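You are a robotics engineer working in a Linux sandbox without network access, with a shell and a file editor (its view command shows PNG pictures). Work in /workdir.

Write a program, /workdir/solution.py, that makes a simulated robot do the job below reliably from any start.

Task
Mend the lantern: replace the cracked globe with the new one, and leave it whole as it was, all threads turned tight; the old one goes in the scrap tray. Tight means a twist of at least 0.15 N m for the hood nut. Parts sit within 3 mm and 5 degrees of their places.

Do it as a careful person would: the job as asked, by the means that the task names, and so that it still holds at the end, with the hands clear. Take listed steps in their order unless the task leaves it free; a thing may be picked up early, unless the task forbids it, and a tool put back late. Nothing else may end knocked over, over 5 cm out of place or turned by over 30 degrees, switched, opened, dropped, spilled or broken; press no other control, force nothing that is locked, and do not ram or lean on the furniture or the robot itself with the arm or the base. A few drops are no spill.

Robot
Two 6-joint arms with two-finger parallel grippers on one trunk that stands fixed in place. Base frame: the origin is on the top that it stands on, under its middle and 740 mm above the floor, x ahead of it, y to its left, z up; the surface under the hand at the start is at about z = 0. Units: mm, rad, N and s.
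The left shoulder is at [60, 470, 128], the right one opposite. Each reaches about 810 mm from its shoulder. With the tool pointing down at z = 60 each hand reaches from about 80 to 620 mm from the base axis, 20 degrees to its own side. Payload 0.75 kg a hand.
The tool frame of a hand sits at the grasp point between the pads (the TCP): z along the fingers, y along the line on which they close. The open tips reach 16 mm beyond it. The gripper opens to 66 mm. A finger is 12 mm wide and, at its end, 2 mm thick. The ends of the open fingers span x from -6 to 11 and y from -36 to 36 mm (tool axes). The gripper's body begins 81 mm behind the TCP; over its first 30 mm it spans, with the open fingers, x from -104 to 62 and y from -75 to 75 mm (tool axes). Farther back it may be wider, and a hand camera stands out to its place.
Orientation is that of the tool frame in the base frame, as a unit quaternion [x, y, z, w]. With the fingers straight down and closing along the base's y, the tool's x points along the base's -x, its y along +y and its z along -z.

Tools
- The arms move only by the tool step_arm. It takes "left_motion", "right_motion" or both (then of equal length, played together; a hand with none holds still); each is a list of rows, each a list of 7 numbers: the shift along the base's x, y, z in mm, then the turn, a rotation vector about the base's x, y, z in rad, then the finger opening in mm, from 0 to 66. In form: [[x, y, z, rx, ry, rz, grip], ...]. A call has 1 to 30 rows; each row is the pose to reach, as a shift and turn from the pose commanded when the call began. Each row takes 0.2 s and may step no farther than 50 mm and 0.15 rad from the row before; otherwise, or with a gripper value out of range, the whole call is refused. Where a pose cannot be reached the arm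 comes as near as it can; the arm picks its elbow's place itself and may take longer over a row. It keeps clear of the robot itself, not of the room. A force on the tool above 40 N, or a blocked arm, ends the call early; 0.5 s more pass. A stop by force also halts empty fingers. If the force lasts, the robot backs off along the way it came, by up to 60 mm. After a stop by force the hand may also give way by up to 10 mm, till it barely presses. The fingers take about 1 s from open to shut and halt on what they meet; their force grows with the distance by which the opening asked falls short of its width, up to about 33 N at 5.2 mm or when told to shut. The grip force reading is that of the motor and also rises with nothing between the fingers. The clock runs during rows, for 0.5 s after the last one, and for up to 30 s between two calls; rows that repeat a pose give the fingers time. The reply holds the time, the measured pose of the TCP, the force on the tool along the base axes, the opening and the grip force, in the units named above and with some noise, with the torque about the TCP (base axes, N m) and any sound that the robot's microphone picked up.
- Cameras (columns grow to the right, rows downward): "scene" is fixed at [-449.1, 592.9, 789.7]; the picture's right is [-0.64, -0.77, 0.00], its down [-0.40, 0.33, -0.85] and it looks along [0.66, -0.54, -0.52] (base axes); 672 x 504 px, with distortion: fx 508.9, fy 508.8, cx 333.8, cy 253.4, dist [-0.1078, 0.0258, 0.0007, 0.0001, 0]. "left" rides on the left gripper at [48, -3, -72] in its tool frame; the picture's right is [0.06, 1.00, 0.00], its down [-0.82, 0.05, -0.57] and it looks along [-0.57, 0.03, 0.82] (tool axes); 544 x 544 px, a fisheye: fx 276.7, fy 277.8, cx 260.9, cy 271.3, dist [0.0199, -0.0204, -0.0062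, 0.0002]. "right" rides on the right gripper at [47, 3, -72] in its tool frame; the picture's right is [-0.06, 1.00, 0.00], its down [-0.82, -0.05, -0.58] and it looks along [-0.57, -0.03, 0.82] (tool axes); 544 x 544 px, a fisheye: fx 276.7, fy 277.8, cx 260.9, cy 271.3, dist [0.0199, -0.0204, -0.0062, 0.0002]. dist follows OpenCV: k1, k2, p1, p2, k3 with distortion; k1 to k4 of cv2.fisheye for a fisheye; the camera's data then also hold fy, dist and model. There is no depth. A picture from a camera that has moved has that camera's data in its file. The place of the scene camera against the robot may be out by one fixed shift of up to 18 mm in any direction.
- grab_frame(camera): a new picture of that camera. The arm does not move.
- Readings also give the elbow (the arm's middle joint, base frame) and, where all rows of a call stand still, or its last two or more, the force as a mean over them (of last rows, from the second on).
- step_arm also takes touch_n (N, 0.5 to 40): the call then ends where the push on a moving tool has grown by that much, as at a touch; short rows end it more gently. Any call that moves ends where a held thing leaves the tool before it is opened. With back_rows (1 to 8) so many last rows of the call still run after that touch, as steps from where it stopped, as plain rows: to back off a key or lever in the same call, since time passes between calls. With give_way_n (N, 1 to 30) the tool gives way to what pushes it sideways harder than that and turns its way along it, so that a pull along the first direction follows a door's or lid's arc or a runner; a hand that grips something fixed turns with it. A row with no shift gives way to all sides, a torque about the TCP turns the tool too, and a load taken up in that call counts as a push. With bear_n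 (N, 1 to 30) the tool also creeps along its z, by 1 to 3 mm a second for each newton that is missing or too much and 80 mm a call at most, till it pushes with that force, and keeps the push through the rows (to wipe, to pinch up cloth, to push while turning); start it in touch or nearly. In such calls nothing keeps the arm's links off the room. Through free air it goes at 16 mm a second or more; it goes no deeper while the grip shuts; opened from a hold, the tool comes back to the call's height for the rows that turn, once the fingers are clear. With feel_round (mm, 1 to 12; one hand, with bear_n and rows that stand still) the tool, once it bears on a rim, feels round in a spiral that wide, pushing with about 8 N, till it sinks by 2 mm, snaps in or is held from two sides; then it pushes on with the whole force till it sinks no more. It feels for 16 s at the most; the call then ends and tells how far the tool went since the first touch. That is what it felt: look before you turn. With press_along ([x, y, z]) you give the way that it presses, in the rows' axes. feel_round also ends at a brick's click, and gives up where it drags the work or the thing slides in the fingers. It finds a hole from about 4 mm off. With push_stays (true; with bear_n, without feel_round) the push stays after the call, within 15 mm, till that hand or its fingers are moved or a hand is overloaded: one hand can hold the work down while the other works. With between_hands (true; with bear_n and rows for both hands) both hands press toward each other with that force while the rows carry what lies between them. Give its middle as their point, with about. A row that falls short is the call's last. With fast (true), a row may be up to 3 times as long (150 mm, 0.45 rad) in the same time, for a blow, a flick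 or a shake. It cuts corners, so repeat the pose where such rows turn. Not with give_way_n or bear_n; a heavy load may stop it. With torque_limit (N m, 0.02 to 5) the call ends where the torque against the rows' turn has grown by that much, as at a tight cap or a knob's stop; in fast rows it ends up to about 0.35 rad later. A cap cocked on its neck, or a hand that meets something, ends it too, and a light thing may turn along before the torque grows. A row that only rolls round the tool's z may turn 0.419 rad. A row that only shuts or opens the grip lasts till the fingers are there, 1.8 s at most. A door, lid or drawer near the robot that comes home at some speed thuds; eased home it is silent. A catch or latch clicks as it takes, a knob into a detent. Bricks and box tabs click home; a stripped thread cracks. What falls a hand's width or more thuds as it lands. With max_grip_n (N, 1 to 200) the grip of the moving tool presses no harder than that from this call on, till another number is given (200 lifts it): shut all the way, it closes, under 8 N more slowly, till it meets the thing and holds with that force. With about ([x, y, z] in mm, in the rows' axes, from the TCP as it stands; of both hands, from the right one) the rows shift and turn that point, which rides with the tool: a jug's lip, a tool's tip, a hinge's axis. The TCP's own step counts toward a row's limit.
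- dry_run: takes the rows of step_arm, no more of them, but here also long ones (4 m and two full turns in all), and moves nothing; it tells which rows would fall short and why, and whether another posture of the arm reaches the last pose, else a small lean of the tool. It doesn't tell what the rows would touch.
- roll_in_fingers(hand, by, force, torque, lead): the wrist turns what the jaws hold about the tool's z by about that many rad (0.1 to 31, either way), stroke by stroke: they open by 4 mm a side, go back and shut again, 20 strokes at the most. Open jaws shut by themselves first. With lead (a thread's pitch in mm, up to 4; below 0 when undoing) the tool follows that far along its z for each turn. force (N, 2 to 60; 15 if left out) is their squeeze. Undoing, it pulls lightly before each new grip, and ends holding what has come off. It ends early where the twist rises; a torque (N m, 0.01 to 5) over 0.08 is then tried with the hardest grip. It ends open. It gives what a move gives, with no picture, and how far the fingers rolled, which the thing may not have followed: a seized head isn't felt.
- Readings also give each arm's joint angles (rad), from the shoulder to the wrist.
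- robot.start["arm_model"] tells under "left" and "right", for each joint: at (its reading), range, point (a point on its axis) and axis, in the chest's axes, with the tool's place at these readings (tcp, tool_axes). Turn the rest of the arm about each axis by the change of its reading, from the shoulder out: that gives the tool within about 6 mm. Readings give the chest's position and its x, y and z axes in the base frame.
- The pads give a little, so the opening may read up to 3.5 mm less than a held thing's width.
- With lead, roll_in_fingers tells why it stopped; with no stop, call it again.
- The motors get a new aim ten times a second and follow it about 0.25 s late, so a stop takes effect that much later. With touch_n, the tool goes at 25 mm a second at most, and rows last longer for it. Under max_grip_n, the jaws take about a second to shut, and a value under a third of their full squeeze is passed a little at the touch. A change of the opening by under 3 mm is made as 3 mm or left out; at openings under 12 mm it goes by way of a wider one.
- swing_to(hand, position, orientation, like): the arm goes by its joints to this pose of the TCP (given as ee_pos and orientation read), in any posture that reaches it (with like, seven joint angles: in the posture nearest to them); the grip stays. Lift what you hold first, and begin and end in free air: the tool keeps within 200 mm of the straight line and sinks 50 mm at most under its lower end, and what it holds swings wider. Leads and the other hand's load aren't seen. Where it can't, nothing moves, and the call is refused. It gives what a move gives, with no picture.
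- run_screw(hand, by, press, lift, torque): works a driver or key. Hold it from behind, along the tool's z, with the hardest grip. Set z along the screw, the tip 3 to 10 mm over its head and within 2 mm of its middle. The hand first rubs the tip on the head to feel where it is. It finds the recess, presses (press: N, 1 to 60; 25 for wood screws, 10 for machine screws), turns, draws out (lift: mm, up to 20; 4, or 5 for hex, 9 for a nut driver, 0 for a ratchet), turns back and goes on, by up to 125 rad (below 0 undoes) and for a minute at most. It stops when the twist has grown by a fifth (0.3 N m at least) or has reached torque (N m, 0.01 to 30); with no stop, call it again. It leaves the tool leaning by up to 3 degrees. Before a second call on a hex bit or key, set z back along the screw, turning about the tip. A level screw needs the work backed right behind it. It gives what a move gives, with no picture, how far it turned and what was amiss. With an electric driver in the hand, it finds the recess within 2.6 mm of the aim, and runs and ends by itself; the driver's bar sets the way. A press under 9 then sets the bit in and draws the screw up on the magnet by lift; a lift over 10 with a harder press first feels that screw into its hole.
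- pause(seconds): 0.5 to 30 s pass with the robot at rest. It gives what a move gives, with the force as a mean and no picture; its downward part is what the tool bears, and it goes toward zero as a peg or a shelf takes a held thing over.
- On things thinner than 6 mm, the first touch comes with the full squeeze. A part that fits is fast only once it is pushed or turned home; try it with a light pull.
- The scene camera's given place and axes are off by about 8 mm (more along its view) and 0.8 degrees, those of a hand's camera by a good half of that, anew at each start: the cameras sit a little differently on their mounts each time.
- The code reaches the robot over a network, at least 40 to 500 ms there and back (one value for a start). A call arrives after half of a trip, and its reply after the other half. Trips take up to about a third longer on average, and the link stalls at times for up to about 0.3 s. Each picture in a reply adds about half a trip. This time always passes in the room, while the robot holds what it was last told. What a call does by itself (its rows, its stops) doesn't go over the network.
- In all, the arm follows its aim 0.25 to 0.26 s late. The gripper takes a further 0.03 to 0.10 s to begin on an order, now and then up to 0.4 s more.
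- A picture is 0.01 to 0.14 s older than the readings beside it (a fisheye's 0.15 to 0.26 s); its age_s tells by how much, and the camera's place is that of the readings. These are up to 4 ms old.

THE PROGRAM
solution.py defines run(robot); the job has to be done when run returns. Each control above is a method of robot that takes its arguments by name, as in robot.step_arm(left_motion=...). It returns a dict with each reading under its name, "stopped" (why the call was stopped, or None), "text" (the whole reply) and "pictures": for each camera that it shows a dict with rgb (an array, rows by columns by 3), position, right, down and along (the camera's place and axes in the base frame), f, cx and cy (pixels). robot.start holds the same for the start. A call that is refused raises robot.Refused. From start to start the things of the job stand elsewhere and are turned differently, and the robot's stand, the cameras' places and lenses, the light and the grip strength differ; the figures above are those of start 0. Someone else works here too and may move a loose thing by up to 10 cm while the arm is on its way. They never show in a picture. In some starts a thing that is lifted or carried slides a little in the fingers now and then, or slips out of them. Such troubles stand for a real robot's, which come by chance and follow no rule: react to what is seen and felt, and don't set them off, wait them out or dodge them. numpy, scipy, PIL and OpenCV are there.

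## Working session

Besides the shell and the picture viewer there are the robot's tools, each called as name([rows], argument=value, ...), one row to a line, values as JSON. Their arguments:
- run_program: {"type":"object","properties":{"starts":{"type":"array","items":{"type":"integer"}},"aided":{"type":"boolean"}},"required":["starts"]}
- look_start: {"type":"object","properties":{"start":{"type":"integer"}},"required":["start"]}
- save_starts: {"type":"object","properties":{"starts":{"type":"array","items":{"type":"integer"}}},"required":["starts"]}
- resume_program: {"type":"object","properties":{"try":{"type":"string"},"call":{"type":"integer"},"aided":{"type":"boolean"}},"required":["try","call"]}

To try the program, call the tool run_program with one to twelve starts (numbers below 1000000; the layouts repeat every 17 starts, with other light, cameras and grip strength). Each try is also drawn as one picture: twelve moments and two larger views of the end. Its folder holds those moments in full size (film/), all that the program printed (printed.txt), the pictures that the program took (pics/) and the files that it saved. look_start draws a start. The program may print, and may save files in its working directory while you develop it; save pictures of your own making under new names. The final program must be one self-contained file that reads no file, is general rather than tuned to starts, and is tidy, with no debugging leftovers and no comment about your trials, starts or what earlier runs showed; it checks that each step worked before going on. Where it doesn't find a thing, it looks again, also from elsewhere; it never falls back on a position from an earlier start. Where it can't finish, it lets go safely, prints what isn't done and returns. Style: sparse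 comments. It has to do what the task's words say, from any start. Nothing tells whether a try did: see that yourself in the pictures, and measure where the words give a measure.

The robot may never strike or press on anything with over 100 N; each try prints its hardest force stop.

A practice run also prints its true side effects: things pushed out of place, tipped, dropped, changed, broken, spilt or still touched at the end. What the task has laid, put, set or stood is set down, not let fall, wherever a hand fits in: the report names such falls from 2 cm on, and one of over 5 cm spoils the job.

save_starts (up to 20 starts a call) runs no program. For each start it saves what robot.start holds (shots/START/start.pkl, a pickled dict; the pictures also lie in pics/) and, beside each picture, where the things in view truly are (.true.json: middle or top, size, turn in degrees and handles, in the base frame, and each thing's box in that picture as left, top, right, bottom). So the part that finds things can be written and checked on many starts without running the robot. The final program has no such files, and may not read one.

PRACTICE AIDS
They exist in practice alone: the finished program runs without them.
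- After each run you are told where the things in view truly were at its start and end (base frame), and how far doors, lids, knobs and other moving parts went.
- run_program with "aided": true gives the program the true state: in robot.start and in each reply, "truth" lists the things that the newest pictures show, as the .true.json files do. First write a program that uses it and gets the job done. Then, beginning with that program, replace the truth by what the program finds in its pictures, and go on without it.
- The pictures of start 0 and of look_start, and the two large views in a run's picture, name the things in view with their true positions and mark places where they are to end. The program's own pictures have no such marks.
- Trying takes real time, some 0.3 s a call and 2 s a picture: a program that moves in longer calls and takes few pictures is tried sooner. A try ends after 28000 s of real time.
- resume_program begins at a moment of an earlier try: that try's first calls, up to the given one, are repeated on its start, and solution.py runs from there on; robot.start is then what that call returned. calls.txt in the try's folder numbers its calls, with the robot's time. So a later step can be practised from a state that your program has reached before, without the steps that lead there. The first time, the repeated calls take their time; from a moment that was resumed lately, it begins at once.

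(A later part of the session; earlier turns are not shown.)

View /workdir/view/a.png

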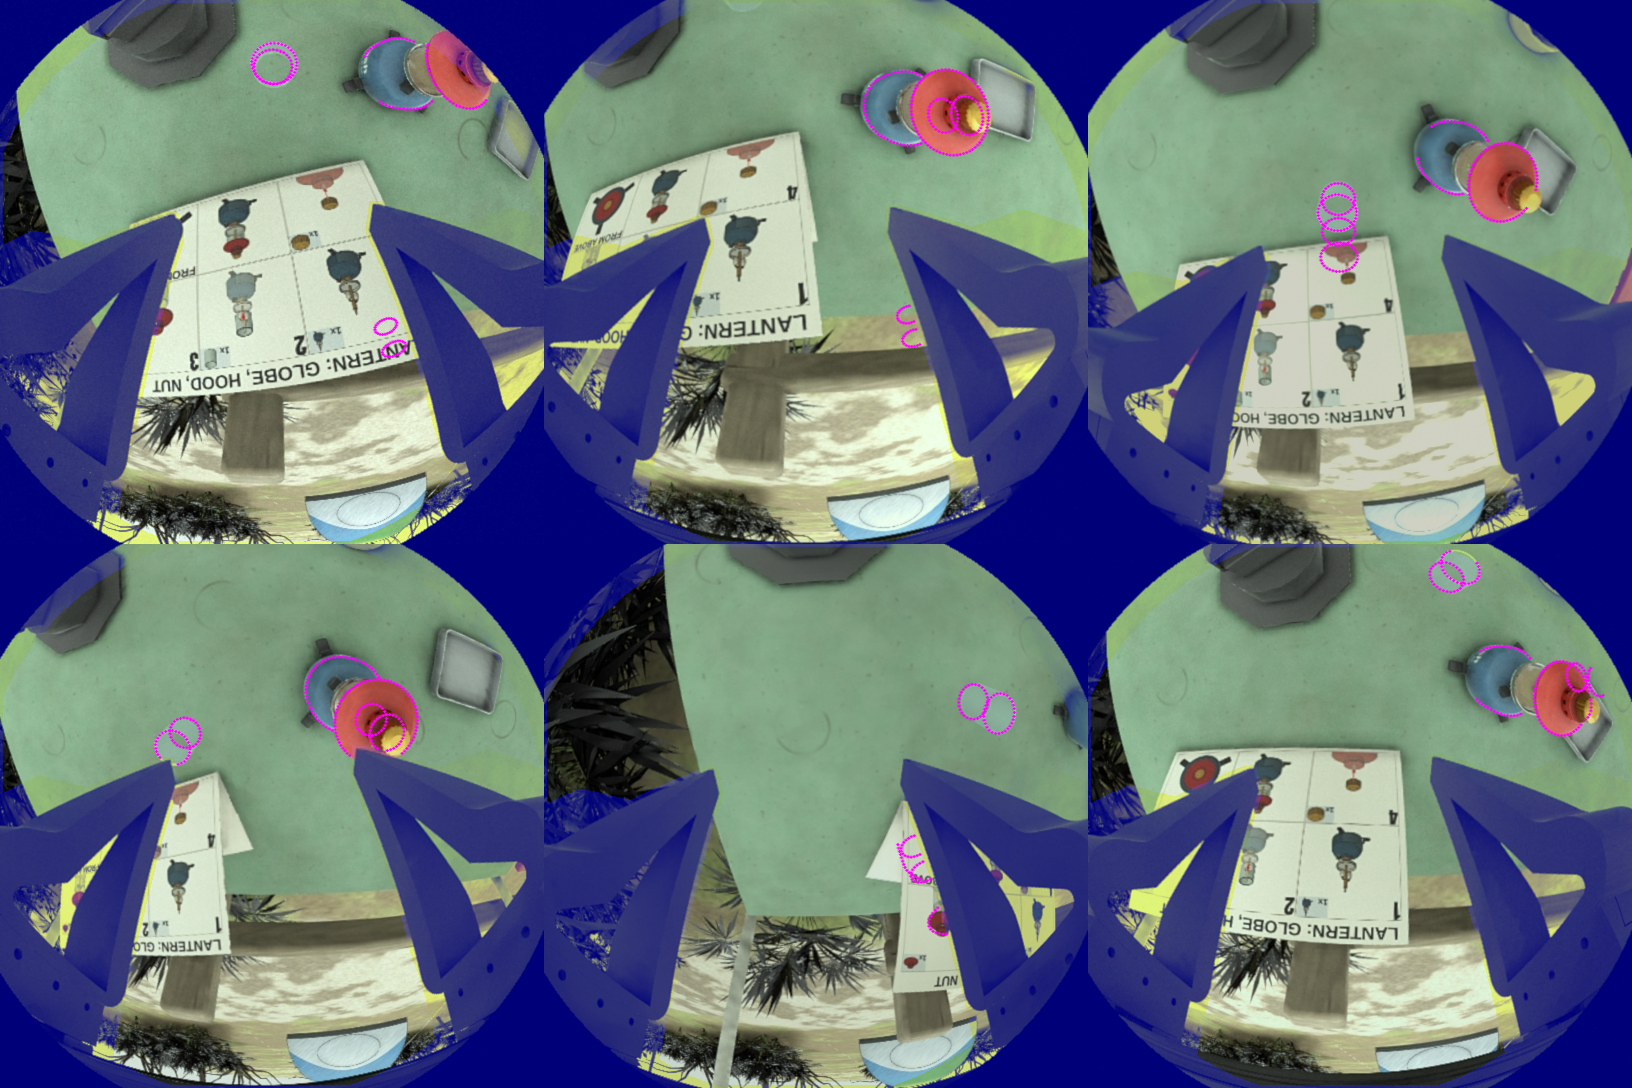

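```bash
cd /workdir; ls; ls src dev runs; cat src/a_see.py
```

```text
dev
pics
runs
shots
solution.py
src
start0
view
dev:
cam0.py
chk1.py
chk2.py
crop.py
e1.py
e10.py
e2.py
e3.py
e4.py
e5.py
e6.py
e7.py
e8.py
e9.py
fingfit.py
fit1.pkl
lib0.py
m.py
mk.sh
modelfit.py
mont.py
mv.py
off.py
q.py
rep.py
rp.py
sag.pkl
sag.py
t.sh
t1.py
u.py
v0.py
v1.py

runs:
002_start6
003_start15
003_start5
004_start15
004_start5
005_start5
006_start5
007_start5
008_start5
009_start5
010_start5
011_start5
012_start5
013_start5
013_start6
013_start8
014_start11
014_start5

src:
a_see.py
b_arm.py
"""Mends the lantern: nut and hood off, cracked globe into the scrap tray, new globe in, hood and nut on.

All parts are round, so each is placed by fitting its outline in the hand cameras' pictures. The arms are
soft: contact is told from how far a hand trails its command. Units are mm, rad and N.
"""
from collections import namedtuple

import cv2
import numpy as np
from scipy import ndimage
from scipy.spatial.transform import Rotation

UP = np.array([0.0, 0.0, 1.0])
FLAT = np.array([1.0, 1.0, 0.0])
DEG = np.pi / 180
norm = np.linalg.norm


def unit(v):
    return v / (norm(v, axis=-1, keepdims=True) + 1e-12)


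def turn(vector):
    return Rotation.from_rotvec(vector).as_matrix()


def turn_vector(matrix):
    return Rotation.from_matrix(matrix).as_rotvec()


def turn_onto(a, b):
    """Shortest turn that takes direction a to direction b."""
    axis = np.cross(a, b)
    return unit(axis) * np.arctan2(norm(axis), a @ b)


def apart(a, b):
    return norm((a - b)[..., :2], axis=-1)


def ramp(x, low, high):
    return np.clip((x - low) / (high - low), 0, 1)


# ---------------------------------------------------------------- colours and shapes

TABLE_COLOUR = np.array([128.0, 162.0, 130.0], np.float32)


def red(c):
    r, g, b = np.moveaxis(c, -1, 0)
    return ramp((r - np.maximum(g, b)) / (r + 15), 0.2, 0.4) * ramp((g - b) / (r - b + 15).clip(15), 0.42, 0.25)


def not_red(c):
    return 1 - red(c)


def brass(c):
    r, g, b = np.moveaxis(c, -1, 0)
    hue = (g - b) / (r - b).clip(15)
    return ramp((r - b) / (r + 15), 0.3, 0.45) * ramp(hue, 0.35, 0.5) * ramp(hue, 1.1, 0.95)


def blue(c):
    r, g, b = np.moveaxis(c, -1, 0)
    return ramp((b - r) / (b + 15), 0.15, 0.3) * ramp((b - g) / (b + 15), 0.04, 0.13)


def green(c):
    r, g, b = np.moveaxis(c, -1, 0)
    return ramp((g - r) / (g + 5), 0.08, 0.14) * ramp((g - b) / (g + 5), 0.07, 0.13) * ramp(g, 60, 85) \
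        * ramp((g - b) / (g + 5), 0.42, 0.32)


def grey(c):
    return ramp(np.ptp(c, axis=-1) / (c.max(-1) + 5), 0.16, 0.1) * ramp(c.max(-1), 70, 100)


def dark(c):
    return ramp(c.max(-1), 125, 90) * ramp(np.ptp(c, axis=-1), 30, 18)


# A convex piece of a round part as (radius, height) points. Its outline is sought as an edge of its colour,
# as a bright line (RIM) or not at all (None).
Piece = namedtuple("Piece", "profile colour")
RIM = "rim"


def piece(colour, *profile):
    return Piece(np.array(profile, float), colour)


def raised(pieces, height):
    return [Piece(p.profile + [0, height], p.colour) for p in pieces]


GLOBE_SEAT, HOOD_SEAT, NUT_SEAT, THREAD_TOP, ROD_TOP = 124.0, 190.0, 222.0, 228.0, 236.0
CANISTER = [piece(blue, (46, 4), (52, 8), (53.4, 14.5), (53.7, 46), (53, 60), (42.75, 79), (24, 90))]
CUP = [piece(None, (14, 110), (35, 120), (35, 132))]
CUP_RIM = [piece(RIM, (33, 132.3))]
TUBE = [piece(brass, (6, 192), (6, 218))]
ROD_TIP = [piece(not_red, (3, 224), (3, 234.5), (2, 236))]
HOOD = [piece(red, (42.15, 0.1), (42.1, 1.5), (30, 9), (17.5, 14.8)), piece(red, (17.8, 15), (17.3, 31), (16.4, 32.2))]
NUT = [piece(brass, (11.2, 2.8), (12.4, 15), (11.3, 17.3), (4, 19.2))]
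GLOBE = [piece(RIM, (28, 70)), piece(RIM, (28, 0.5))]
GLASS = [piece(None, (29, 0), (29, 70))]
BARE_LANTERN = CANISTER + CUP + CUP_RIM + TUBE
HOODED_LANTERN = CANISTER + CUP + raised(GLASS, GLOBE_SEAT) + raised(HOOD, HOOD_SEAT)

# Where a round part is: the middle of its underside, and its axis.
Place = namedtuple("Place", "foot axis")
Fit = namedtuple("Fit", "foot axis shares count")


def frame_of(place):
    return turn(turn_onto(UP, place.axis))


def outline(profile, eye):
    """Points on a piece's outline as seen from eye, with their outward normals."""
    angle = np.linspace(0, 2 * np.pi, 96, endpoint=False)
    points = np.vstack([np.column_stack([r * np.cos(angle), r * np.sin(angle), np.full(96, z)]) for r, z in profile])
    middle = points.mean(0)
    seen = (points - eye) @ turn(turn_onto(UP, unit(middle - eye)))
    flat = seen[:, :2] / seen[:, 2:].clip(5)
    order = cv2.convexHull((flat * 1000).astype(np.float32), returnPoints=False).ravel()
    order = np.append(order, order[0])
    run = np.r_[0, np.cumsum(norm(np.diff(flat[order], axis=0), axis=1))]

    def along(at):
        return np.column_stack([np.interp(at % run[-1], run, points[order, k]) for k in range(3)])

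    at = np.linspace(0, run[-1], int(np.clip(run[-1] / 0.012, 24, 160)), endpoint=False)
    spots = along(at)
    normals = unit(np.cross(along(at + 0.002) - along(at - 0.002), spots - eye))
    return spots, normals * np.sign(((spots - middle) * normals).sum(1))[:, None]


def blocked(spots, eye, profile, both_ways=False):
    """Which spots lie behind a piece (or, both ways, in front of it too)."""
    steps = np.arange(-90 if both_ways else 3, 230, 2.0)
    ray = spots[:, None] + unit(eye - spots)[:, None] * steps[:, None]
    radius, height = np.hypot(ray[..., 0], ray[..., 1]), ray[..., 2]
    inside = (height > profile[0, 1] - 1) & (height < profile[-1, 1] + 1)
    return (inside & (radius < np.interp(height, profile[:, 1], profile[:, 0]) + 1.5)).any(1)


# ---------------------------------------------------------------- pictures

def strips(image, pixels, normals, reach):
    """Colours along each normal, every half pixel."""
    offsets = np.arange(-reach - 5, reach + 5.01, 0.5)
    total = 0
    for side in (-1, 0, 1):
        at = (pixels + side * normals[:, ::-1] * [1, -1])[:, None] + normals[:, None] * offsets[:, None]
        total = total + cv2.remap(image, at.astype(np.float32), None, cv2.INTER_LINEAR)
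    return offsets, total / 3


def peaks(signal, near, offsets):
    """Offset and height of each row's peak close to the given index."""
    rows = np.arange(len(signal))
    at = near + signal[rows[:, None], near[:, None] + np.arange(-3, 4)].argmax(1) - 3
    before, top, after = (signal[rows, at + k] for k in (-1, 0, 1))
    fine = 0.25 * (before - after) / np.minimum(before - 2 * top + after, -1e-6)
    return offsets[at] + fine.clip(-0.5, 0.5), np.where((top >= before) & (top >= after), top, 0)


def find_edges(image, pixels, normals, reach, colour):
    offsets, colours = strips(image, pixels, normals, reach)
    rows = np.arange(len(pixels))
    if colour is RIM:
        light = colours.min(2)
        smooth = ndimage.gaussian_filter1d(light, 2, axis=1)
        score = smooth[:, 10:-10] - np.maximum(smooth[:, 3:-17], smooth[:, 17:-3])
        best = score.argmax(1)
        shift, height = peaks(-ndimage.gaussian_filter1d(light, 3, axis=1, order=2), best + 10, offsets)
        found = (score[rows, best] > 5) & (height > 0)
    else:
        match = ndimage.uniform_filter1d(colour(colours), 5, axis=1)
        step = match[:, 5:-15] - match[:, 15:-5]
        slope = ndimage.gaussian_filter1d(colours, 1.6, axis=1, order=1)
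        best = (step * np.sqrt(norm(slope, axis=2)[:, 10:-10])).argmax(1)
        change = unit(colours[rows, best + 15] - colours[rows, best + 5])
        shift, height = peaks((slope * change[:, None]).sum(2), best + 10, offsets)
        found = (step[rows, best] > 0.45) & (height > 2)
    return pixels + normals * shift[:, None], found


def robust_step(residual, x, spread, scale, first=False):
    """One Gauss-Newton step that discounts outliers, with x held to zero within spread."""
    r = residual(x)
    slopes = np.column_stack([(residual(x + 0.01 * e) - r) / 0.01 for e in np.eye(len(x))])
    weights = 1 / (1 + (r / ((6 if first else 2) * scale)) ** 2) / scale ** 2
    prior = np.diag(1 / np.square(spread))
    return x - np.linalg.solve(slopes.T @ (slopes * weights[:, None]) + prior, slopes.T @ (weights * r) + prior @ x)


class Fisheye:
    def __init__(self, picture):
        self.focal = np.array([picture["f"], picture.get("fy", picture["f"])])
        self.middle = np.array([picture["cx"], picture["cy"]])
        self.poly = np.r_[np.array(picture["dist"])[3::-1], 1]

    def pixels(self, points):
        off = np.hypot(points[..., 0], points[..., 1]) + 1e-9
        angle = np.arctan2(off, points[..., 2]).clip(0, 1.4)
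        return points[..., :2] * (angle * np.polyval(self.poly, angle ** 2) / off)[..., None] * self.focal + self.middle

    def rays(self, pixels):
        flat = (pixels - self.middle) / self.focal
        bent = norm(flat, axis=-1) + 1e-9
        angle = bent
        for _ in range(10):
            angle = np.minimum(bent / np.polyval(self.poly, angle ** 2), 1.4)
        return np.concatenate([flat * (np.sin(angle) / bent)[..., None], np.cos(angle)[..., None]], -1)


def finger_corners(gap, side):
    """Corners of a finger's outline in the tool frame: outer edge, tip, inner edge."""
    corners = np.array([(15.16, 14.87, -16.04), (8.93, 2.56, 13.96), (8.93, 0.06, 13.96), (-0.81, 0.06, 13.96),
                        (-22.49, 6.11, -46.04)])
    return (corners + [0, gap / 2, 0]) * [1, side, 1]


def finger_edges(gap):
    points, directions = [], []
    for side in (-1, 1):
        corners = finger_corners(gap, side)
        for start, parts in ((0, np.linspace(0, 0.9, 14)), (2, np.linspace(0.2, 0.8, 6)), (3, np.linspace(0.06, 1, 20))):
            edge = corners[start + 1] - corners[start]
            points.append(corners[start] + edge * parts[:, None])
            directions.append(np.tile(-side * unit(edge), (len(parts), 1)))
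    return np.vstack(points), np.vstack(directions)


def fit_mount(lens, given, views):
    """The camera's axes and place in the tool frame, from where it sees the fingers; and the share of edges that fit."""
    points, directions = finger_edges(views[0].gap)

    def mount(x):
        return given[0] @ turn(x[3:] * DEG), given[1] + x[:3]

    def project(x, at):
        axes, eye = mount(x)
        return lens.pixels((at - eye) @ axes)

    def with_normals(x):
        pixels = project(x, points)
        return pixels, unit(project(x, points + 0.1 * directions) - pixels)[:, ::-1] * [1, -1]

    shade = cv2.GaussianBlur(np.mean([np.minimum(v.image.max(2), 130) for v in views], 0), (0, 0), 2)

    def contrast(x):
        pixels, normals = with_normals(x)
        sides = [ndimage.map_coordinates(shade, (pixels + k * normals).T[::-1], order=1) for k in (3, -3)]
        return (sides[0] - sides[1])[points[:, 2] > -2].mean()

    across = np.arange(-12, 12.1, 1.5)
    x = max((np.array([a, b, c, 0, 0, 0]) for a in across for b in across for c in range(-20, 21, 5)), key=contrast)
    for reach in (10, 6, 4, 2, 2):
        pixels, normals = with_normals(x)
        edges, found = map(np.array, zip(*(find_edges(v.image, pixels, normals, reach, dark) for v in views)))

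        def residual(x):
            return ((project(x, points) - edges) * normals).sum(-1)[found]

        for _ in range(4):
            x = robust_step(residual, x, [6, 6, 8, 0.3, 0.3, 0.3], max(0.15, reach / 10) * len(views) ** 0.25)
    return mount(x), (abs(residual(x)) < 0.6).sum() / found.size


class View:
    """A hand camera's picture, with the table's colour as the white balance."""

    def __init__(self, arm, picture):
        self.arm, self.lens, self.gap = arm, arm.lens, arm.gap
        self.reading = arm.reading
        image = picture["rgb"].astype(np.float32)
        r, g, b = image[::4, ::4].reshape(-1, 3).T
        table = (g > 1.08 * r) & (g > 1.03 * b) & (g < 1.5 * b) & (g > 70)
        if table.mean() > 0.04:
            arm.gains = TABLE_COLOUR / np.median([r[table], g[table], b[table]], axis=1)
        self.image = image * arm.gains
        self.solids = []
        self.update()

    def update(self):
        self.tcp, self.tool = self.arm.corrected(*self.reading)
        axes, eye = self.arm.mount
        self.axes, self.eye = self.tool @ axes, self.tcp + self.tool @ eye
        self.clear = np.zeros(self.image.shape[:2], np.uint8)
        cv2.circle(self.clear, tuple(self.lens.middle.astype(int).tolist()), 288, 1, -1)
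        for side in (-1, 1):
            corners = finger_corners(self.gap, side)
            corners = np.vstack([corners, corners[-1] + [(0, 0, -50), (30, 70 * side, -50)],
                                 corners[0] + [(5, 70 * side, -25), (8, 12 * side, -5)], corners[0]])
            edge = np.vstack([np.linspace(a, b, 8) for a, b in zip(corners, corners[1:])])
            cv2.fillPoly(self.clear, [self.lens.pixels((edge - eye) @ axes).round().astype(np.int32)], 0)
        self.clear = cv2.erode(self.clear, np.ones((7, 7), np.uint8), borderValue=0)

    def pixels(self, points):
        return self.lens.pixels((points - self.eye) @ self.axes)

    def shows(self, pixels):
        return ndimage.map_coordinates(self.clear, np.moveaxis(pixels, -1, 0)[::-1], order=0) > 0

    def visible_outline(self, one, pieces, place):
        frame = frame_of(place)
        eye = (self.eye - place.foot) @ frame
        spots, normals = outline(one.profile, eye)
        keep = np.ones(len(spots), bool)
        for other in pieces:
            if other is not one and other.colour is not RIM and not (one.colour is RIM and other.colour is None):
                keep &= ~blocked(spots, eye, other.profile, other.colour is one.colour)
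        if one.colour is blue:
            keep &= spots[:, 2] > 11
        spots, normals = spots @ frame.T + place.foot, normals @ frame.T
        for solid, where in self.solids:
            frame = frame_of(where)
            for other in solid:
                keep &= ~blocked((spots - where.foot) @ frame, (self.eye - where.foot) @ frame, other.profile)
        keep &= self.shows(self.pixels(spots))
        return spots[keep], normals[keep]

    def fit(self, pieces, guess, spread, reaches=(16, 8, 4, 2)):
        """Fits a part's outline. spread is how far it may lie from the guess: sideways, in height, in degrees of tilt."""
        start = frame_of(guess)

        def place(x):
            return Place(guess.foot + start @ x[:3], start @ unit(np.r_[x[3:] * DEG, 1]))

        def misses(x):
            foot, axis = place(x)
            result = []
            for profile, planes, ranges, _ in sightings:
                along = planes @ axis
                reach_out = (np.sqrt(1 - along ** 2)[:, None] * profile[:, 0] + along[:, None] * profile[:, 1]).max(1)
                result.append((reach_out + planes @ (foot - self.eye)) / ranges * self.lens.focal[0])
            return result

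        x = np.zeros(5)
        for reach in reaches:
            sightings = []
            for one in pieces:
                if one.colour is None:
                    continue
                spots, normals = self.visible_outline(one, pieces, place(x))
                sought, planes = len(spots), normals
                if sought:
                    pixels = self.pixels(spots)
                    edges, found = find_edges(self.image, pixels, unit(self.pixels(spots + 0.1 * normals) - pixels),
                                              reach, one.colour)
                    found &= self.shows(edges) & (one.colour is not RIM or reach <= 6)
                    rays, spots = self.lens.rays(edges[found]) @ self.axes.T, spots[found]
                    planes = unit(normals[found] - rays * (rays * normals[found]).sum(1)[:, None])
                sightings.append((one.profile, planes, norm(spots - self.eye, axis=1), sought))
            for k in range(4):
                x = robust_step(lambda x: np.concatenate(misses(x)), x, np.array(spread)[[0, 0, 1, 2, 2]],
                                max(0.5, reach / 6), k == 0)
        good = np.array([(abs(m) < 1.2).sum() for m in misses(x)])
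        return Fit(*place(x), good / np.maximum([s[3] for s in sightings], 8), good.sum())

    def plan(self, values, height, grid):
        """The picture's values laid out on a level plane, and where the plane is in view."""
        pixels = self.pixels(grid + UP * height)
        seen = self.shows(pixels)
        return cv2.remap(values.astype(np.float32), pixels.astype(np.float32), None, cv2.INTER_LINEAR) * seen, seen

    def rims(self):
        light = cv2.GaussianBlur(self.image.min(2), (0, 0), 0.8)
        return ramp(light - cv2.morphologyEx(light, cv2.MORPH_OPEN, np.ones((9, 9), np.uint8)), 4, 16)

    def spot(self, bands, near, within, cell=3.0):
        """Likely places of a round thing, best first. Each band (values, height, from radius, to radius) should be full."""
        steps = np.arange(-within - 70, within + 70, cell)
        grid = np.stack(np.meshgrid(near[0] + steps, near[1] + steps, [0.0], indexing="ij"), -1)[:, :, 0]
        score = (apart(grid, near) < within).astype(np.float32)
        for values, height, inner, outer in bands:
            line = np.arange(-np.ceil(outer / cell), np.ceil(outer / cell) + 1) * cell
            radius = np.hypot(*np.meshgrid(line, line))
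            band = ((radius >= inner) & (radius <= outer)).astype(np.float32)
            full, seen = (cv2.filter2D(m.astype(np.float32), -1, band / band.sum()) for m in self.plan(values, height, grid))
            score *= full / np.maximum(seen, 0.6)
        tops = np.argwhere((score == ndimage.maximum_filter(score, int(24 / cell))) & (score > 0.15))
        return sorted(((score[i, j], grid[i, j]) for i, j in tops), key=lambda top: -top[0])[:3]
```

```bash
cd /workdir; cat src/b_arm.py; cat dev/off.py dev/t1.py dev/rp.py dev/mv.py dev/u.py
```

```text
# ---------------------------------------------------------------- arms

class Trouble(Exception):
    """A step did not work."""


class Arm:
    """One arm. A pose is the grasp point, the tool's tilt away from the shoulder (0 is down) and its roll."""

    def __init__(self, robot, side):
        self.robot, self.side = robot, side
        model = robot.start["arm_model"][side]
        joints = np.array(model["point"], float)
        self.shoulder = joints[1] + robot.start["chest position"]
        self.upper, self.fore = norm(joints[3] - joints[1]), norm(joints[5] - joints[3])
        self.hand = norm(model["tcp"] - joints[5])
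        self.slack, self.rise = np.zeros(3), 0.0
        self.trim, self.twist = np.zeros(3), np.zeros(3)
        self.grip, self.held = 66.0, None
        self.take_reading(robot.start)
        self.restart()
        self.aim = (self.reading[0] + 6.5 * UP, self.reading[1])

        picture = robot.start["pictures"][side]
        self.lens, self.gains = Fisheye(picture), np.ones(3, np.float32)
        axes = Rotation.from_matrix(np.column_stack([picture[k] for k in ("right", "down", "along")])).as_matrix()
        self.mount = (self.reading[1].T @ axes, (picture["position"] - self.reading[0]) @ self.reading[1])

    def take_reading(self, reply):
        self.reply = reply
        self.reading = (np.array(reply[self.side + "_ee_pos"], float),
                        Rotation.from_quat(reply[self.side + "_orientation"]).as_matrix())
        self.gap = reply[self.side + "_finger_gap"]

    def restart(self):
        """Takes the measured pose as the commanded one."""
        self.aim = self.reading
        point, tool = self.pose
        tilt = self.tilt_of(point, tool)
        self.goal = (point, tilt, turn_vector(self.tool_frame(point, tilt, 0).T @ tool)[2])

    def out(self, point):
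        return unit((point - self.shoulder) * FLAT)

    def tilt_of(self, point, tool):
        return np.arctan2(tool[:, 2] @ self.out(point), -tool[2, 2])

    def tool_frame(self, point, tilt, roll):
        out = self.out(point)
        along, across = out * np.sin(tilt) - UP * np.cos(tilt), np.cross(UP, out)
        return np.column_stack([np.cross(across, along), across, along]) @ turn(UP * roll)

    def links(self, point, tilt):
        """Elbow and wrist."""
        wrist = point - self.hand * (self.out(point) * np.sin(tilt) - UP * np.cos(tilt))
        span = norm(wrist - self.shoulder)
        bend = np.arccos(np.clip((self.upper ** 2 + span ** 2 - self.fore ** 2) / (2 * self.upper * span), -1, 1))
        elbow = self.shoulder + self.upper * turn(np.cross(self.out(point), UP) * bend) @ unit(wrist - self.shoulder)
        return elbow, wrist

    def reaches(self, point, tilt, spare=16):
        elbow, wrist = self.links(point, tilt)
        span = wrist - self.shoulder
        return (150 < norm(span) < self.upper + self.fore - spare and span @ self.out(point) > 70
                and unit(wrist - elbow) @ unit(point - wrist) > np.cos(2.12))

    def least_tilt(self, *points):
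        for tilt in np.arange(0, 80, 2) * DEG:
            if all(self.reaches(point, tilt) for point in points):
                return tilt
        return None

    def slack_axes(self, point, tool):
        """The axes about which the hand may be turned against its readings: pitch, forearm, tool."""
        elbow, wrist = self.links(point, self.tilt_of(point, tool))
        return np.column_stack([np.cross(UP, self.out(point)), unit(wrist - elbow), tool[:, 2]])

    def levelling(self, point, tool, vector):
        """The turns about those axes that make the level part of a small turn."""
        axes = self.slack_axes(point, tool)[:2]
        return axes.T @ np.linalg.solve(axes @ axes.T + 0.01 * np.eye(2), vector[:2])

    def corrected(self, point, tool):
        return point + UP * self.rise, turn(self.slack_axes(point, tool) @ self.slack) @ tool

    @property
    def pose(self):
        return self.corrected(*self.reading)

    def command(self, point, tilt, roll):
        tool = self.tool_frame(point, tilt, roll)
        sag = 0.06 * (norm(self.links(point, tilt)[1] - self.shoulder) - 280)
        out = self.out(point)
        trim = np.column_stack([out, np.cross(UP, out), UP]) @ self.trim
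        return point + UP * (sag - self.rise) + trim, turn(self.slack_axes(point, tool) @ (self.twist - self.slack)) @ tool

    def play(self, aims, largest_turn=0.13, **options):
        """Sends the hand through these commanded poses. Returns why it was stopped, if it was."""
        steps, last = [], self.aim
        for point, tool in aims:
            shift, swing = point - last[0], turn_vector(tool @ last[1].T)
            count = int(max(norm(shift) / 45, norm(swing) / largest_turn)) + 1
            steps += [(last[0] + shift * f, turn(swing * f) @ last[1]) for f in np.arange(1, count + 1) / count]
            last = point, tool
        while steps:
            rows, before, swing = [], self.aim, np.zeros(3)
            for point, tool in steps[:30]:
                swing = turn_vector(tool @ before[1].T)
                if rows and norm(swing) > 3.0:
                    break
                rows.append([*(point - before[0]).tolist(), *swing.tolist(), self.grip])
            self.aim, steps = steps[len(rows) - 1], steps[len(rows):]
            self.take_reading(self.robot.step_arm(**{self.side + "_motion": rows}, **options))
            if self.reply["stopped"]:
                self.restart()
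                return self.reply["stopped"]
        return None
import sys,glob,json,pickle,time; sys.path.insert(0,'/workdir/dev')
from mont import *
for f in ('a_see','b_arm'): exec(compile(open(f'/workdir/src/{f}.py').read(),f,'exec'))
np.set_printoptions(precision=2, suppress=True, linewidth=200)
class Stub:
    def __init__(s,start): s.start=start
def shot(s): return pickle.load(open(f'/workdir/shots/{s}/start.pkl','rb'))
def truths(s):
    T={}
    for c in('scene','left','right'):
        for o in json.load(open(f'/workdir/shots/{s}/pics/000_{c}.true.json'))['things']: T.setdefault(o['name'],np.array(o.get('centre',o.get('top')),float))
    return T
def loadlog(r):
    L=pickle.load(open(rundir(r)+'/log.pkl','rb'))
    for d in L:
        for p in (d.get('pictures') or {}).values():
            if isinstance(p['rgb'],str): p['rgb']=cv2.imread(rundir(r)+'/'+p['rgb'])[:,:,::-1].copy()
    return L
def draw(v,items,k=2,mask=False):
    im=cv2.resize(v.image.clip(0,255).astype(np.uint8)[:,:,::-1],None,fx=k,fy=k,interpolation=cv2.INTER_CUBIC)
    if mask: im[cv2.resize(v.clear,None,fx=k,fy=k)==0,0]=120
    for pieces,place in items:
        for one in pieces:
            if one.colour is None: continue
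            sp,_=v.visible_outline(one,pieces,place)
            for p in v.pixels(sp): cv2.circle(im,tuple((((p+.5)*k-.5)*16).astype(int).tolist()),14,(255,0,255),-1,cv2.LINE_AA,4)
    return im
exec(open('/workdir/dev/off.py').read())
ims=[]
for s in range(17):
    st=shot(s); T=truths(s)
    for h in('right','left'):
        t0=time.time(); a=Arm(Stub(st),h); v=View(a,st['pictures'][h]); g=a.mount; a.mount,q=fit_mount(a.lens,a.mount,[v]); v.update(); t1=time.time()
        out=f'{s} {h[0]} mount {a.mount[1]-g[1]} q {q:.2f} '
        R=red(v.image); mid=np.array([250,0,0.]); it=[]
        for sc,p in v.spot([(R,200,0,36),(1-R,195,52,66)],mid,450)[:1]:
            f=v.fit(HOODED_LANTERN,Place(p,UP),(40,10,3),(25,15,8,4,2)); it.append((HOODED_LANTERN,f))
            out+=f'| L {sc:.2f} {(f.foot+f.axis*232-T["hood nut"]).round()} {f.axis[:2]/DEG} {f.shares} {f.count}'
        G=green(v.image); rim=v.rims()
        for sc,p in v.spot([(rim,70,26,30),(1-rim,70,34,42),(1-dark(v.image),70,0,24)],mid,450,2)[:2]:
            f=v.fit(GLOBE,Place(p,UP),(10,10,3),(5,3,2)); it.append((GLOBE,f))
            out+=f'| G {sc:.2f} {(f.foot+f.axis*35-T["new globe"]).round()} {f.shares} {f.count}'
        print(out,round(t1-t0,1),round(time.time()-t1,1))
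        if h=='right' and s<6: ims.append(draw(v,it,1,True))
mont(ims,3,'view/a.png')
import glob
class Replay:
    def __init__(s,robot,run,n):
        d=glob.glob(f'/workdir/runs/{run}*')[0]; s.L=pickle.load(open(d+'/log.pkl','rb'))[:n+1]; s.i=1; s.robot=robot; s.Refused=robot.Refused
        for e in s.L:
            for p in e['pictures'].values(): p['rgb']=cv2.imread(d+'/'+p['rgb'])[:,:,::-1].copy()
        s.start=s.L[0]
    def __getattr__(s,name):
        def f(**kw):
            if s.i<len(s.L): s.i+=1; return s.L[s.i-1]
            return getattr(s.robot,name)(**kw)
        return f
exec(open('/workdir/dev/u.py').read())
V=views(sys.argv[1]); cols=int(sys.argv[2]); x,y,w=map(int,sys.argv[3].split(',')); sz=int(sys.argv[4]); idx=eval(sys.argv[5]); idx=[i for i in idx if i<len(V)]
mont([V[i][1]['rgb'][y:y+w,x:x+w,::-1] for i in idx],cols,'/workdir/view/a.png',size=(sz,sz),labels=idx)
import sys,glob,json; sys.path.insert(0,'/workdir/dev')
exec(open('/workdir/dev/lib0.py').read()); exec(open('/workdir/dev/cam0.py').read())
from mont import *
def loadlog(r):
    L=pickle.load(open(rundir(r)+'/log.pkl','rb'))
    for d in L:
        for p in d['pictures'].values():
            if isinstance(p['rgb'],str): p['rgb']=cv2.imread(rundir(r)+'/'+p['rgb'])[:,:,::-1].copy()
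    return L
def shot(s): return pickle.load(open(f'/workdir/shots/{s}/start.pkl','rb'))
def views(r):
    out=[];last=None
    for d in loadlog(r):
        if 'left_ee_pos' in d: last=d
        for c,p in d['pictures'].items(): out.append((c,p,last,d))
    return out
```

View /workdir/start0/pics/000_scene.png

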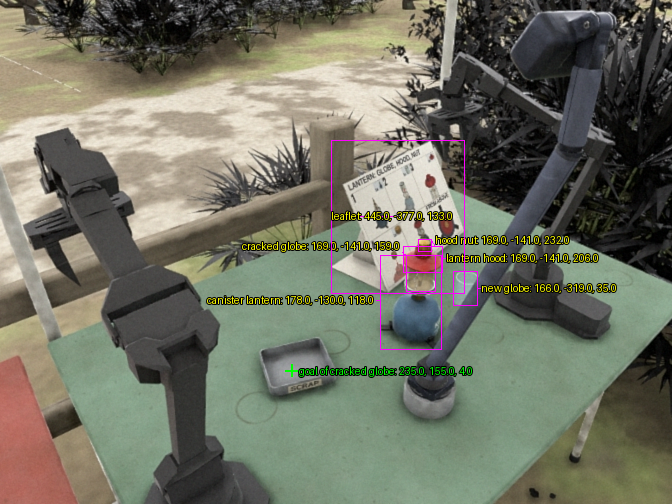

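```bash
cd /workdir; cat dev/mont.py; cat dev/e10.py; cat dev/lib0.py | head -120; cat shots/0/pics/000_right.true.json; ls runs/014_start5; head -20 runs/014_start5/calls.txt
```

```text
import sys,cv2,numpy as np
def mont(ims,cols,out,size=None,labels=None):
    if size: ims=[cv2.resize(i,size,interpolation=cv2.INTER_AREA if size[0]<i.shape[1] else cv2.INTER_CUBIC) for i in ims]
    ims=[i.copy() for i in ims]
    if labels:
        for i,l in zip(ims,labels):
            cv2.putText(i,str(l),(4,16),0,0.55,(0,0,0),3);cv2.putText(i,str(l),(4,16),0,0.55,(0,255,255),1)
    while len(ims)%cols: ims.append(np.zeros_like(ims[0]))
    cv2.imwrite(out,np.vstack([np.hstack(ims[i:i+cols]) for i in range(0,len(ims),cols)]))

import glob
def rundir(r):
    a=str(r).split('.')
    return sorted(glob.glob(f'/workdir/runs/{int(a[0]):03d}_'+(f'start{a[1]}' if len(a)>1 else '*')))[0]
def run(robot):
    t0=time.time(); b=Bot(robot); h='left'; K=Kin(robot.start,h); rng=np.random.default_rng(1); Z=np.array([0,0,1.])
    def play(poses,tag):
        p0,R0=b.cmd[h]
        rows=[[*(p-p0).tolist(),*Rot.from_matrix(R@R0.T).as_rotvec().tolist(),66.] for p,R in poses]
        r=robot.step_arm(left_motion=rows); b.cmd[h]=list(poses[-1]); b.keep(tag,r); b.show(tag,h)
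    try:
        for n,(d,z,tilt) in enumerate(((330,260,0),(470,255,0),(560,190,45),(300,70,0))):
            az=-.8 if z>100 else -.35; u=np.array([np.cos(az),np.sin(az),0]); v=np.cross(Z,u); P=SH[h]*[1,1,0]+u*d+Z*z; R=toolR(az,np.radians(tilt)); b.move(h,P+Z*20,R)
            for var in 'ABCD':
                for i in range(6):
                    p=P+np.r_[rng.uniform(-2.5,2.5,2),rng.uniform(-1.5,1.5)]
                    if var=='A': play([(p+Z*k,R) for k in (15,15,10,5,0,0)],f'{n}A')
                    if var=='B': play([(p+Z*15+v*6+u*6,R)]*2+[(p+Z*k,R) for k in (10,5,0,0)],f'{n}B')
                    if var=='C': play([(p+Z*15+v*6,R),(p+Z*15-v*4,R),(p+Z*12+v*3,R),(p+Z*9-v*2,R),(p+Z*6+v*1,R),(p+Z*3,R),(p,R),(p,R)],f'{n}C')
                    if var=='D':
                        q=K.ik(p+Z*15,R,joints(b.last,h)); dq=K.ik(p,R,q)-q; lead=K.fk(q-.02*np.sign(dq+[.005,.001,0,.005,0,.005]))[:2]
                        play([lead]*2+[(p+Z*k,R) for k in (10,5,0,0)],f'{n}D')
    finally:
        b.save(); print('real',time.time()-t0)
import numpy as np, pickle, time, cv2
from scipy.spatial.transform import Rotation as Rot
np.set_printoptions(precision=2, suppress=True, linewidth=200)
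SH={'left':np.array([60,470.,128]),'right':np.array([60,-470.,128])}
def toolR(az, tilt, roll=0.0):
    """tool z leans by tilt from straight down toward azimuth az"""
    R0=np.diag([-1.,1,-1])
    return Rot.from_euler('z',az).as_matrix()@Rot.from_euler('y',-tilt).as_matrix()@R0@Rot.from_euler('z',roll).as_matrix()
class Bot:
    def __init__(s,robot):
        s.tr=open('trace.txt','w'); s.r=robot; s.last=robot.start; s.log=[]; s.n=0
        s.cmd={h:[np.array(s.last[h+'_ee_pos'],float),Rot.from_quat(s.last[h+'_orientation']).as_matrix()] for h in('left','right')}
        s.grip={h:66. for h in('left','right')}
        s.keep('start',robot.start)
    def keep(s,tag,rep):
        d={k:v for k,v in rep.items() if k!='pictures'}
        d['pictures']={c:dict(p) for c,p in (rep.get('pictures') or {}).items()}
        d['tag']=tag; d['cmd']={h:[a.copy() for a in v] for h,v in s.cmd.items()}
        s.log.append(d)
        if 'left_ee_pos' in rep: s.last=rep
    def save(s):
        import os; os.makedirs('im',exist_ok=True); n=0
        for d in s.log:
            for c,p in d['pictures'].items():
                cv2.imwrite(f'im/{n:03d}.png',p['rgb'][:,:,::-1]); p['rgb']=f'im/{n:03d}.png'; n+=1
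        pickle.dump(s.log,open('log.pkl','wb'))
    def pos(s,h): return np.array(s.last[h+'_ee_pos'],float)
    def rot(s,h): return Rot.from_quat(s.last[h+'_orientation']).as_matrix()
    def show(s,tag,h):
        r=s.last
        print(f"{tag} t={r['time']} pos {s.pos(h)} err {s.pos(h)-s.cmd[h][0]} rerr {np.degrees(Rot.from_matrix(s.rot(h)@s.cmd[h][1].T).as_rotvec())} F {r[h+'_ft_force']} T {r[h+'_wrist_torque']} gap {r[h+'_finger_gap']} gf {r[h+'_grasp_force']} q {r[h+'_joint angles']} stop {r['stopped']}", r.get('sound',''),file=s.tr,flush=True)
    def move(s,h,p=None,R=None,grip=None,step=30,rstep=0.12,hold=0,tag='move',**kw):
        p0,R0=s.cmd[h]
        p=p0 if p is None else np.array(p,float); R=R0 if R is None else R
        if grip is not None: s.grip[h]=float(grip)
        rv=Rot.from_matrix(R@R0.T).as_rotvec(); d=p-p0
        n=max(1,int(np.ceil(max(np.linalg.norm(d)/step,np.linalg.norm(rv)/rstep))))
        fr=[(i+1)/n for i in range(n)]+[1.]*hold; done=0.
        while fr:
            part,fr=fr[:30],fr[30:]
            rows=[[*(d*(f-done)).tolist(),*(rv*(f-done)).tolist(),s.grip[h]] for f in part]
            rep=s.r.step_arm(**{h+'_motion':rows},**kw); done=part[-1]
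            s.cmd[h]=[p0+d*done,Rot.from_rotvec(rv*done).as_matrix()@R0]
            s.keep(tag,rep)
            if rep['stopped']: break
        s.show(tag,h)
        return rep
    def look(s,c,tag='look'):
        rep=s.r.grab_frame(camera=c); s.keep(tag,rep); return rep
def thing(rep,name):
    t=rep['truth']
    t=t['things'] if isinstance(t,dict) else t
    for o in t:
        if o['name']==name: return o
{"time_s": 0.0, "things": [{"name": "canister lantern", "centre": [178.0, -130.0, 118.0], "size": [151.0, 136.0, 236.0], "yaw": -40.0, "tilt": 0, "foot_top_z": [0.0, 236.0], "box": [328, 17, 489, 136]}, {"name": "new globe", "centre": [166.0, -319.0, 35.0], "size": [58.0, 58.0, 70.0], "yaw": 104.0, "tilt": 0, "foot_top_z": [0.0, 70.0], "box": [250, 42, 300, 89]}, {"name": "lantern hood", "centre": [169.0, -141.0, 206.0], "size": [84.0, 84.0, 32.0], "yaw": -40.0, "tilt": 0, "foot_top_z": [190.0, 222.0], "box": [400, 8, 516, 132]}, {"name": "hood nut", "centre": [169.0, -141.0, 232.0], "size": [25.0, 24.0, 20.0], "yaw": -40.0, "tilt": 0, "foot_top_z": [222.0, 242.0], "box": [457, 39, 514, 99]}, {"name": "cracked globe", "centre": [169.0, -141.0, 159.0], "size": [58.0, 58.0, 70.0], "yaw": -40.0, "tilt": 0, "foot_top_z": [124.0, 194.0], "box": [397, 37, 479, 111]}, {"name": "scrap tray", "top": [235.0, 155.0, 4.0], "size": [128.0, 108.0], "yaw": -110.0}, {"name": "leaflet", "centre": [445.0, -377.0, 133.0], "size": [420.0, 193.0, 265.0], "yaw": -79.0, "tilt": 0, "foot_top_z": [0.0, 265.0], "box": [135, 163, 417, 397]}]}calls.txt
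film
film.png
im
log.pkl
pics
printed.txt
solution.py
trace.txt
1 2.4 s step_arm
2 4.3 s step_arm
3 6.1 s step_arm
4 8.0 s step_arm
5 9.8 s step_arm
6 11.7 s step_arm
7 13.5 s step_arm
8 15.4 s step_arm
9 17.2 s step_arm
10 19.0 s step_arm
11 20.9 s step_arm
12 22.8 s step_arm
13 24.6 s step_arm
14 26.9 s step_arm
15 29.2 s step_arm
16 31.4 s step_arm
17 33.7 s step_arm
18 35.9 s step_arm
19 38.2 s step_arm
20 40.0 s step_arm
```

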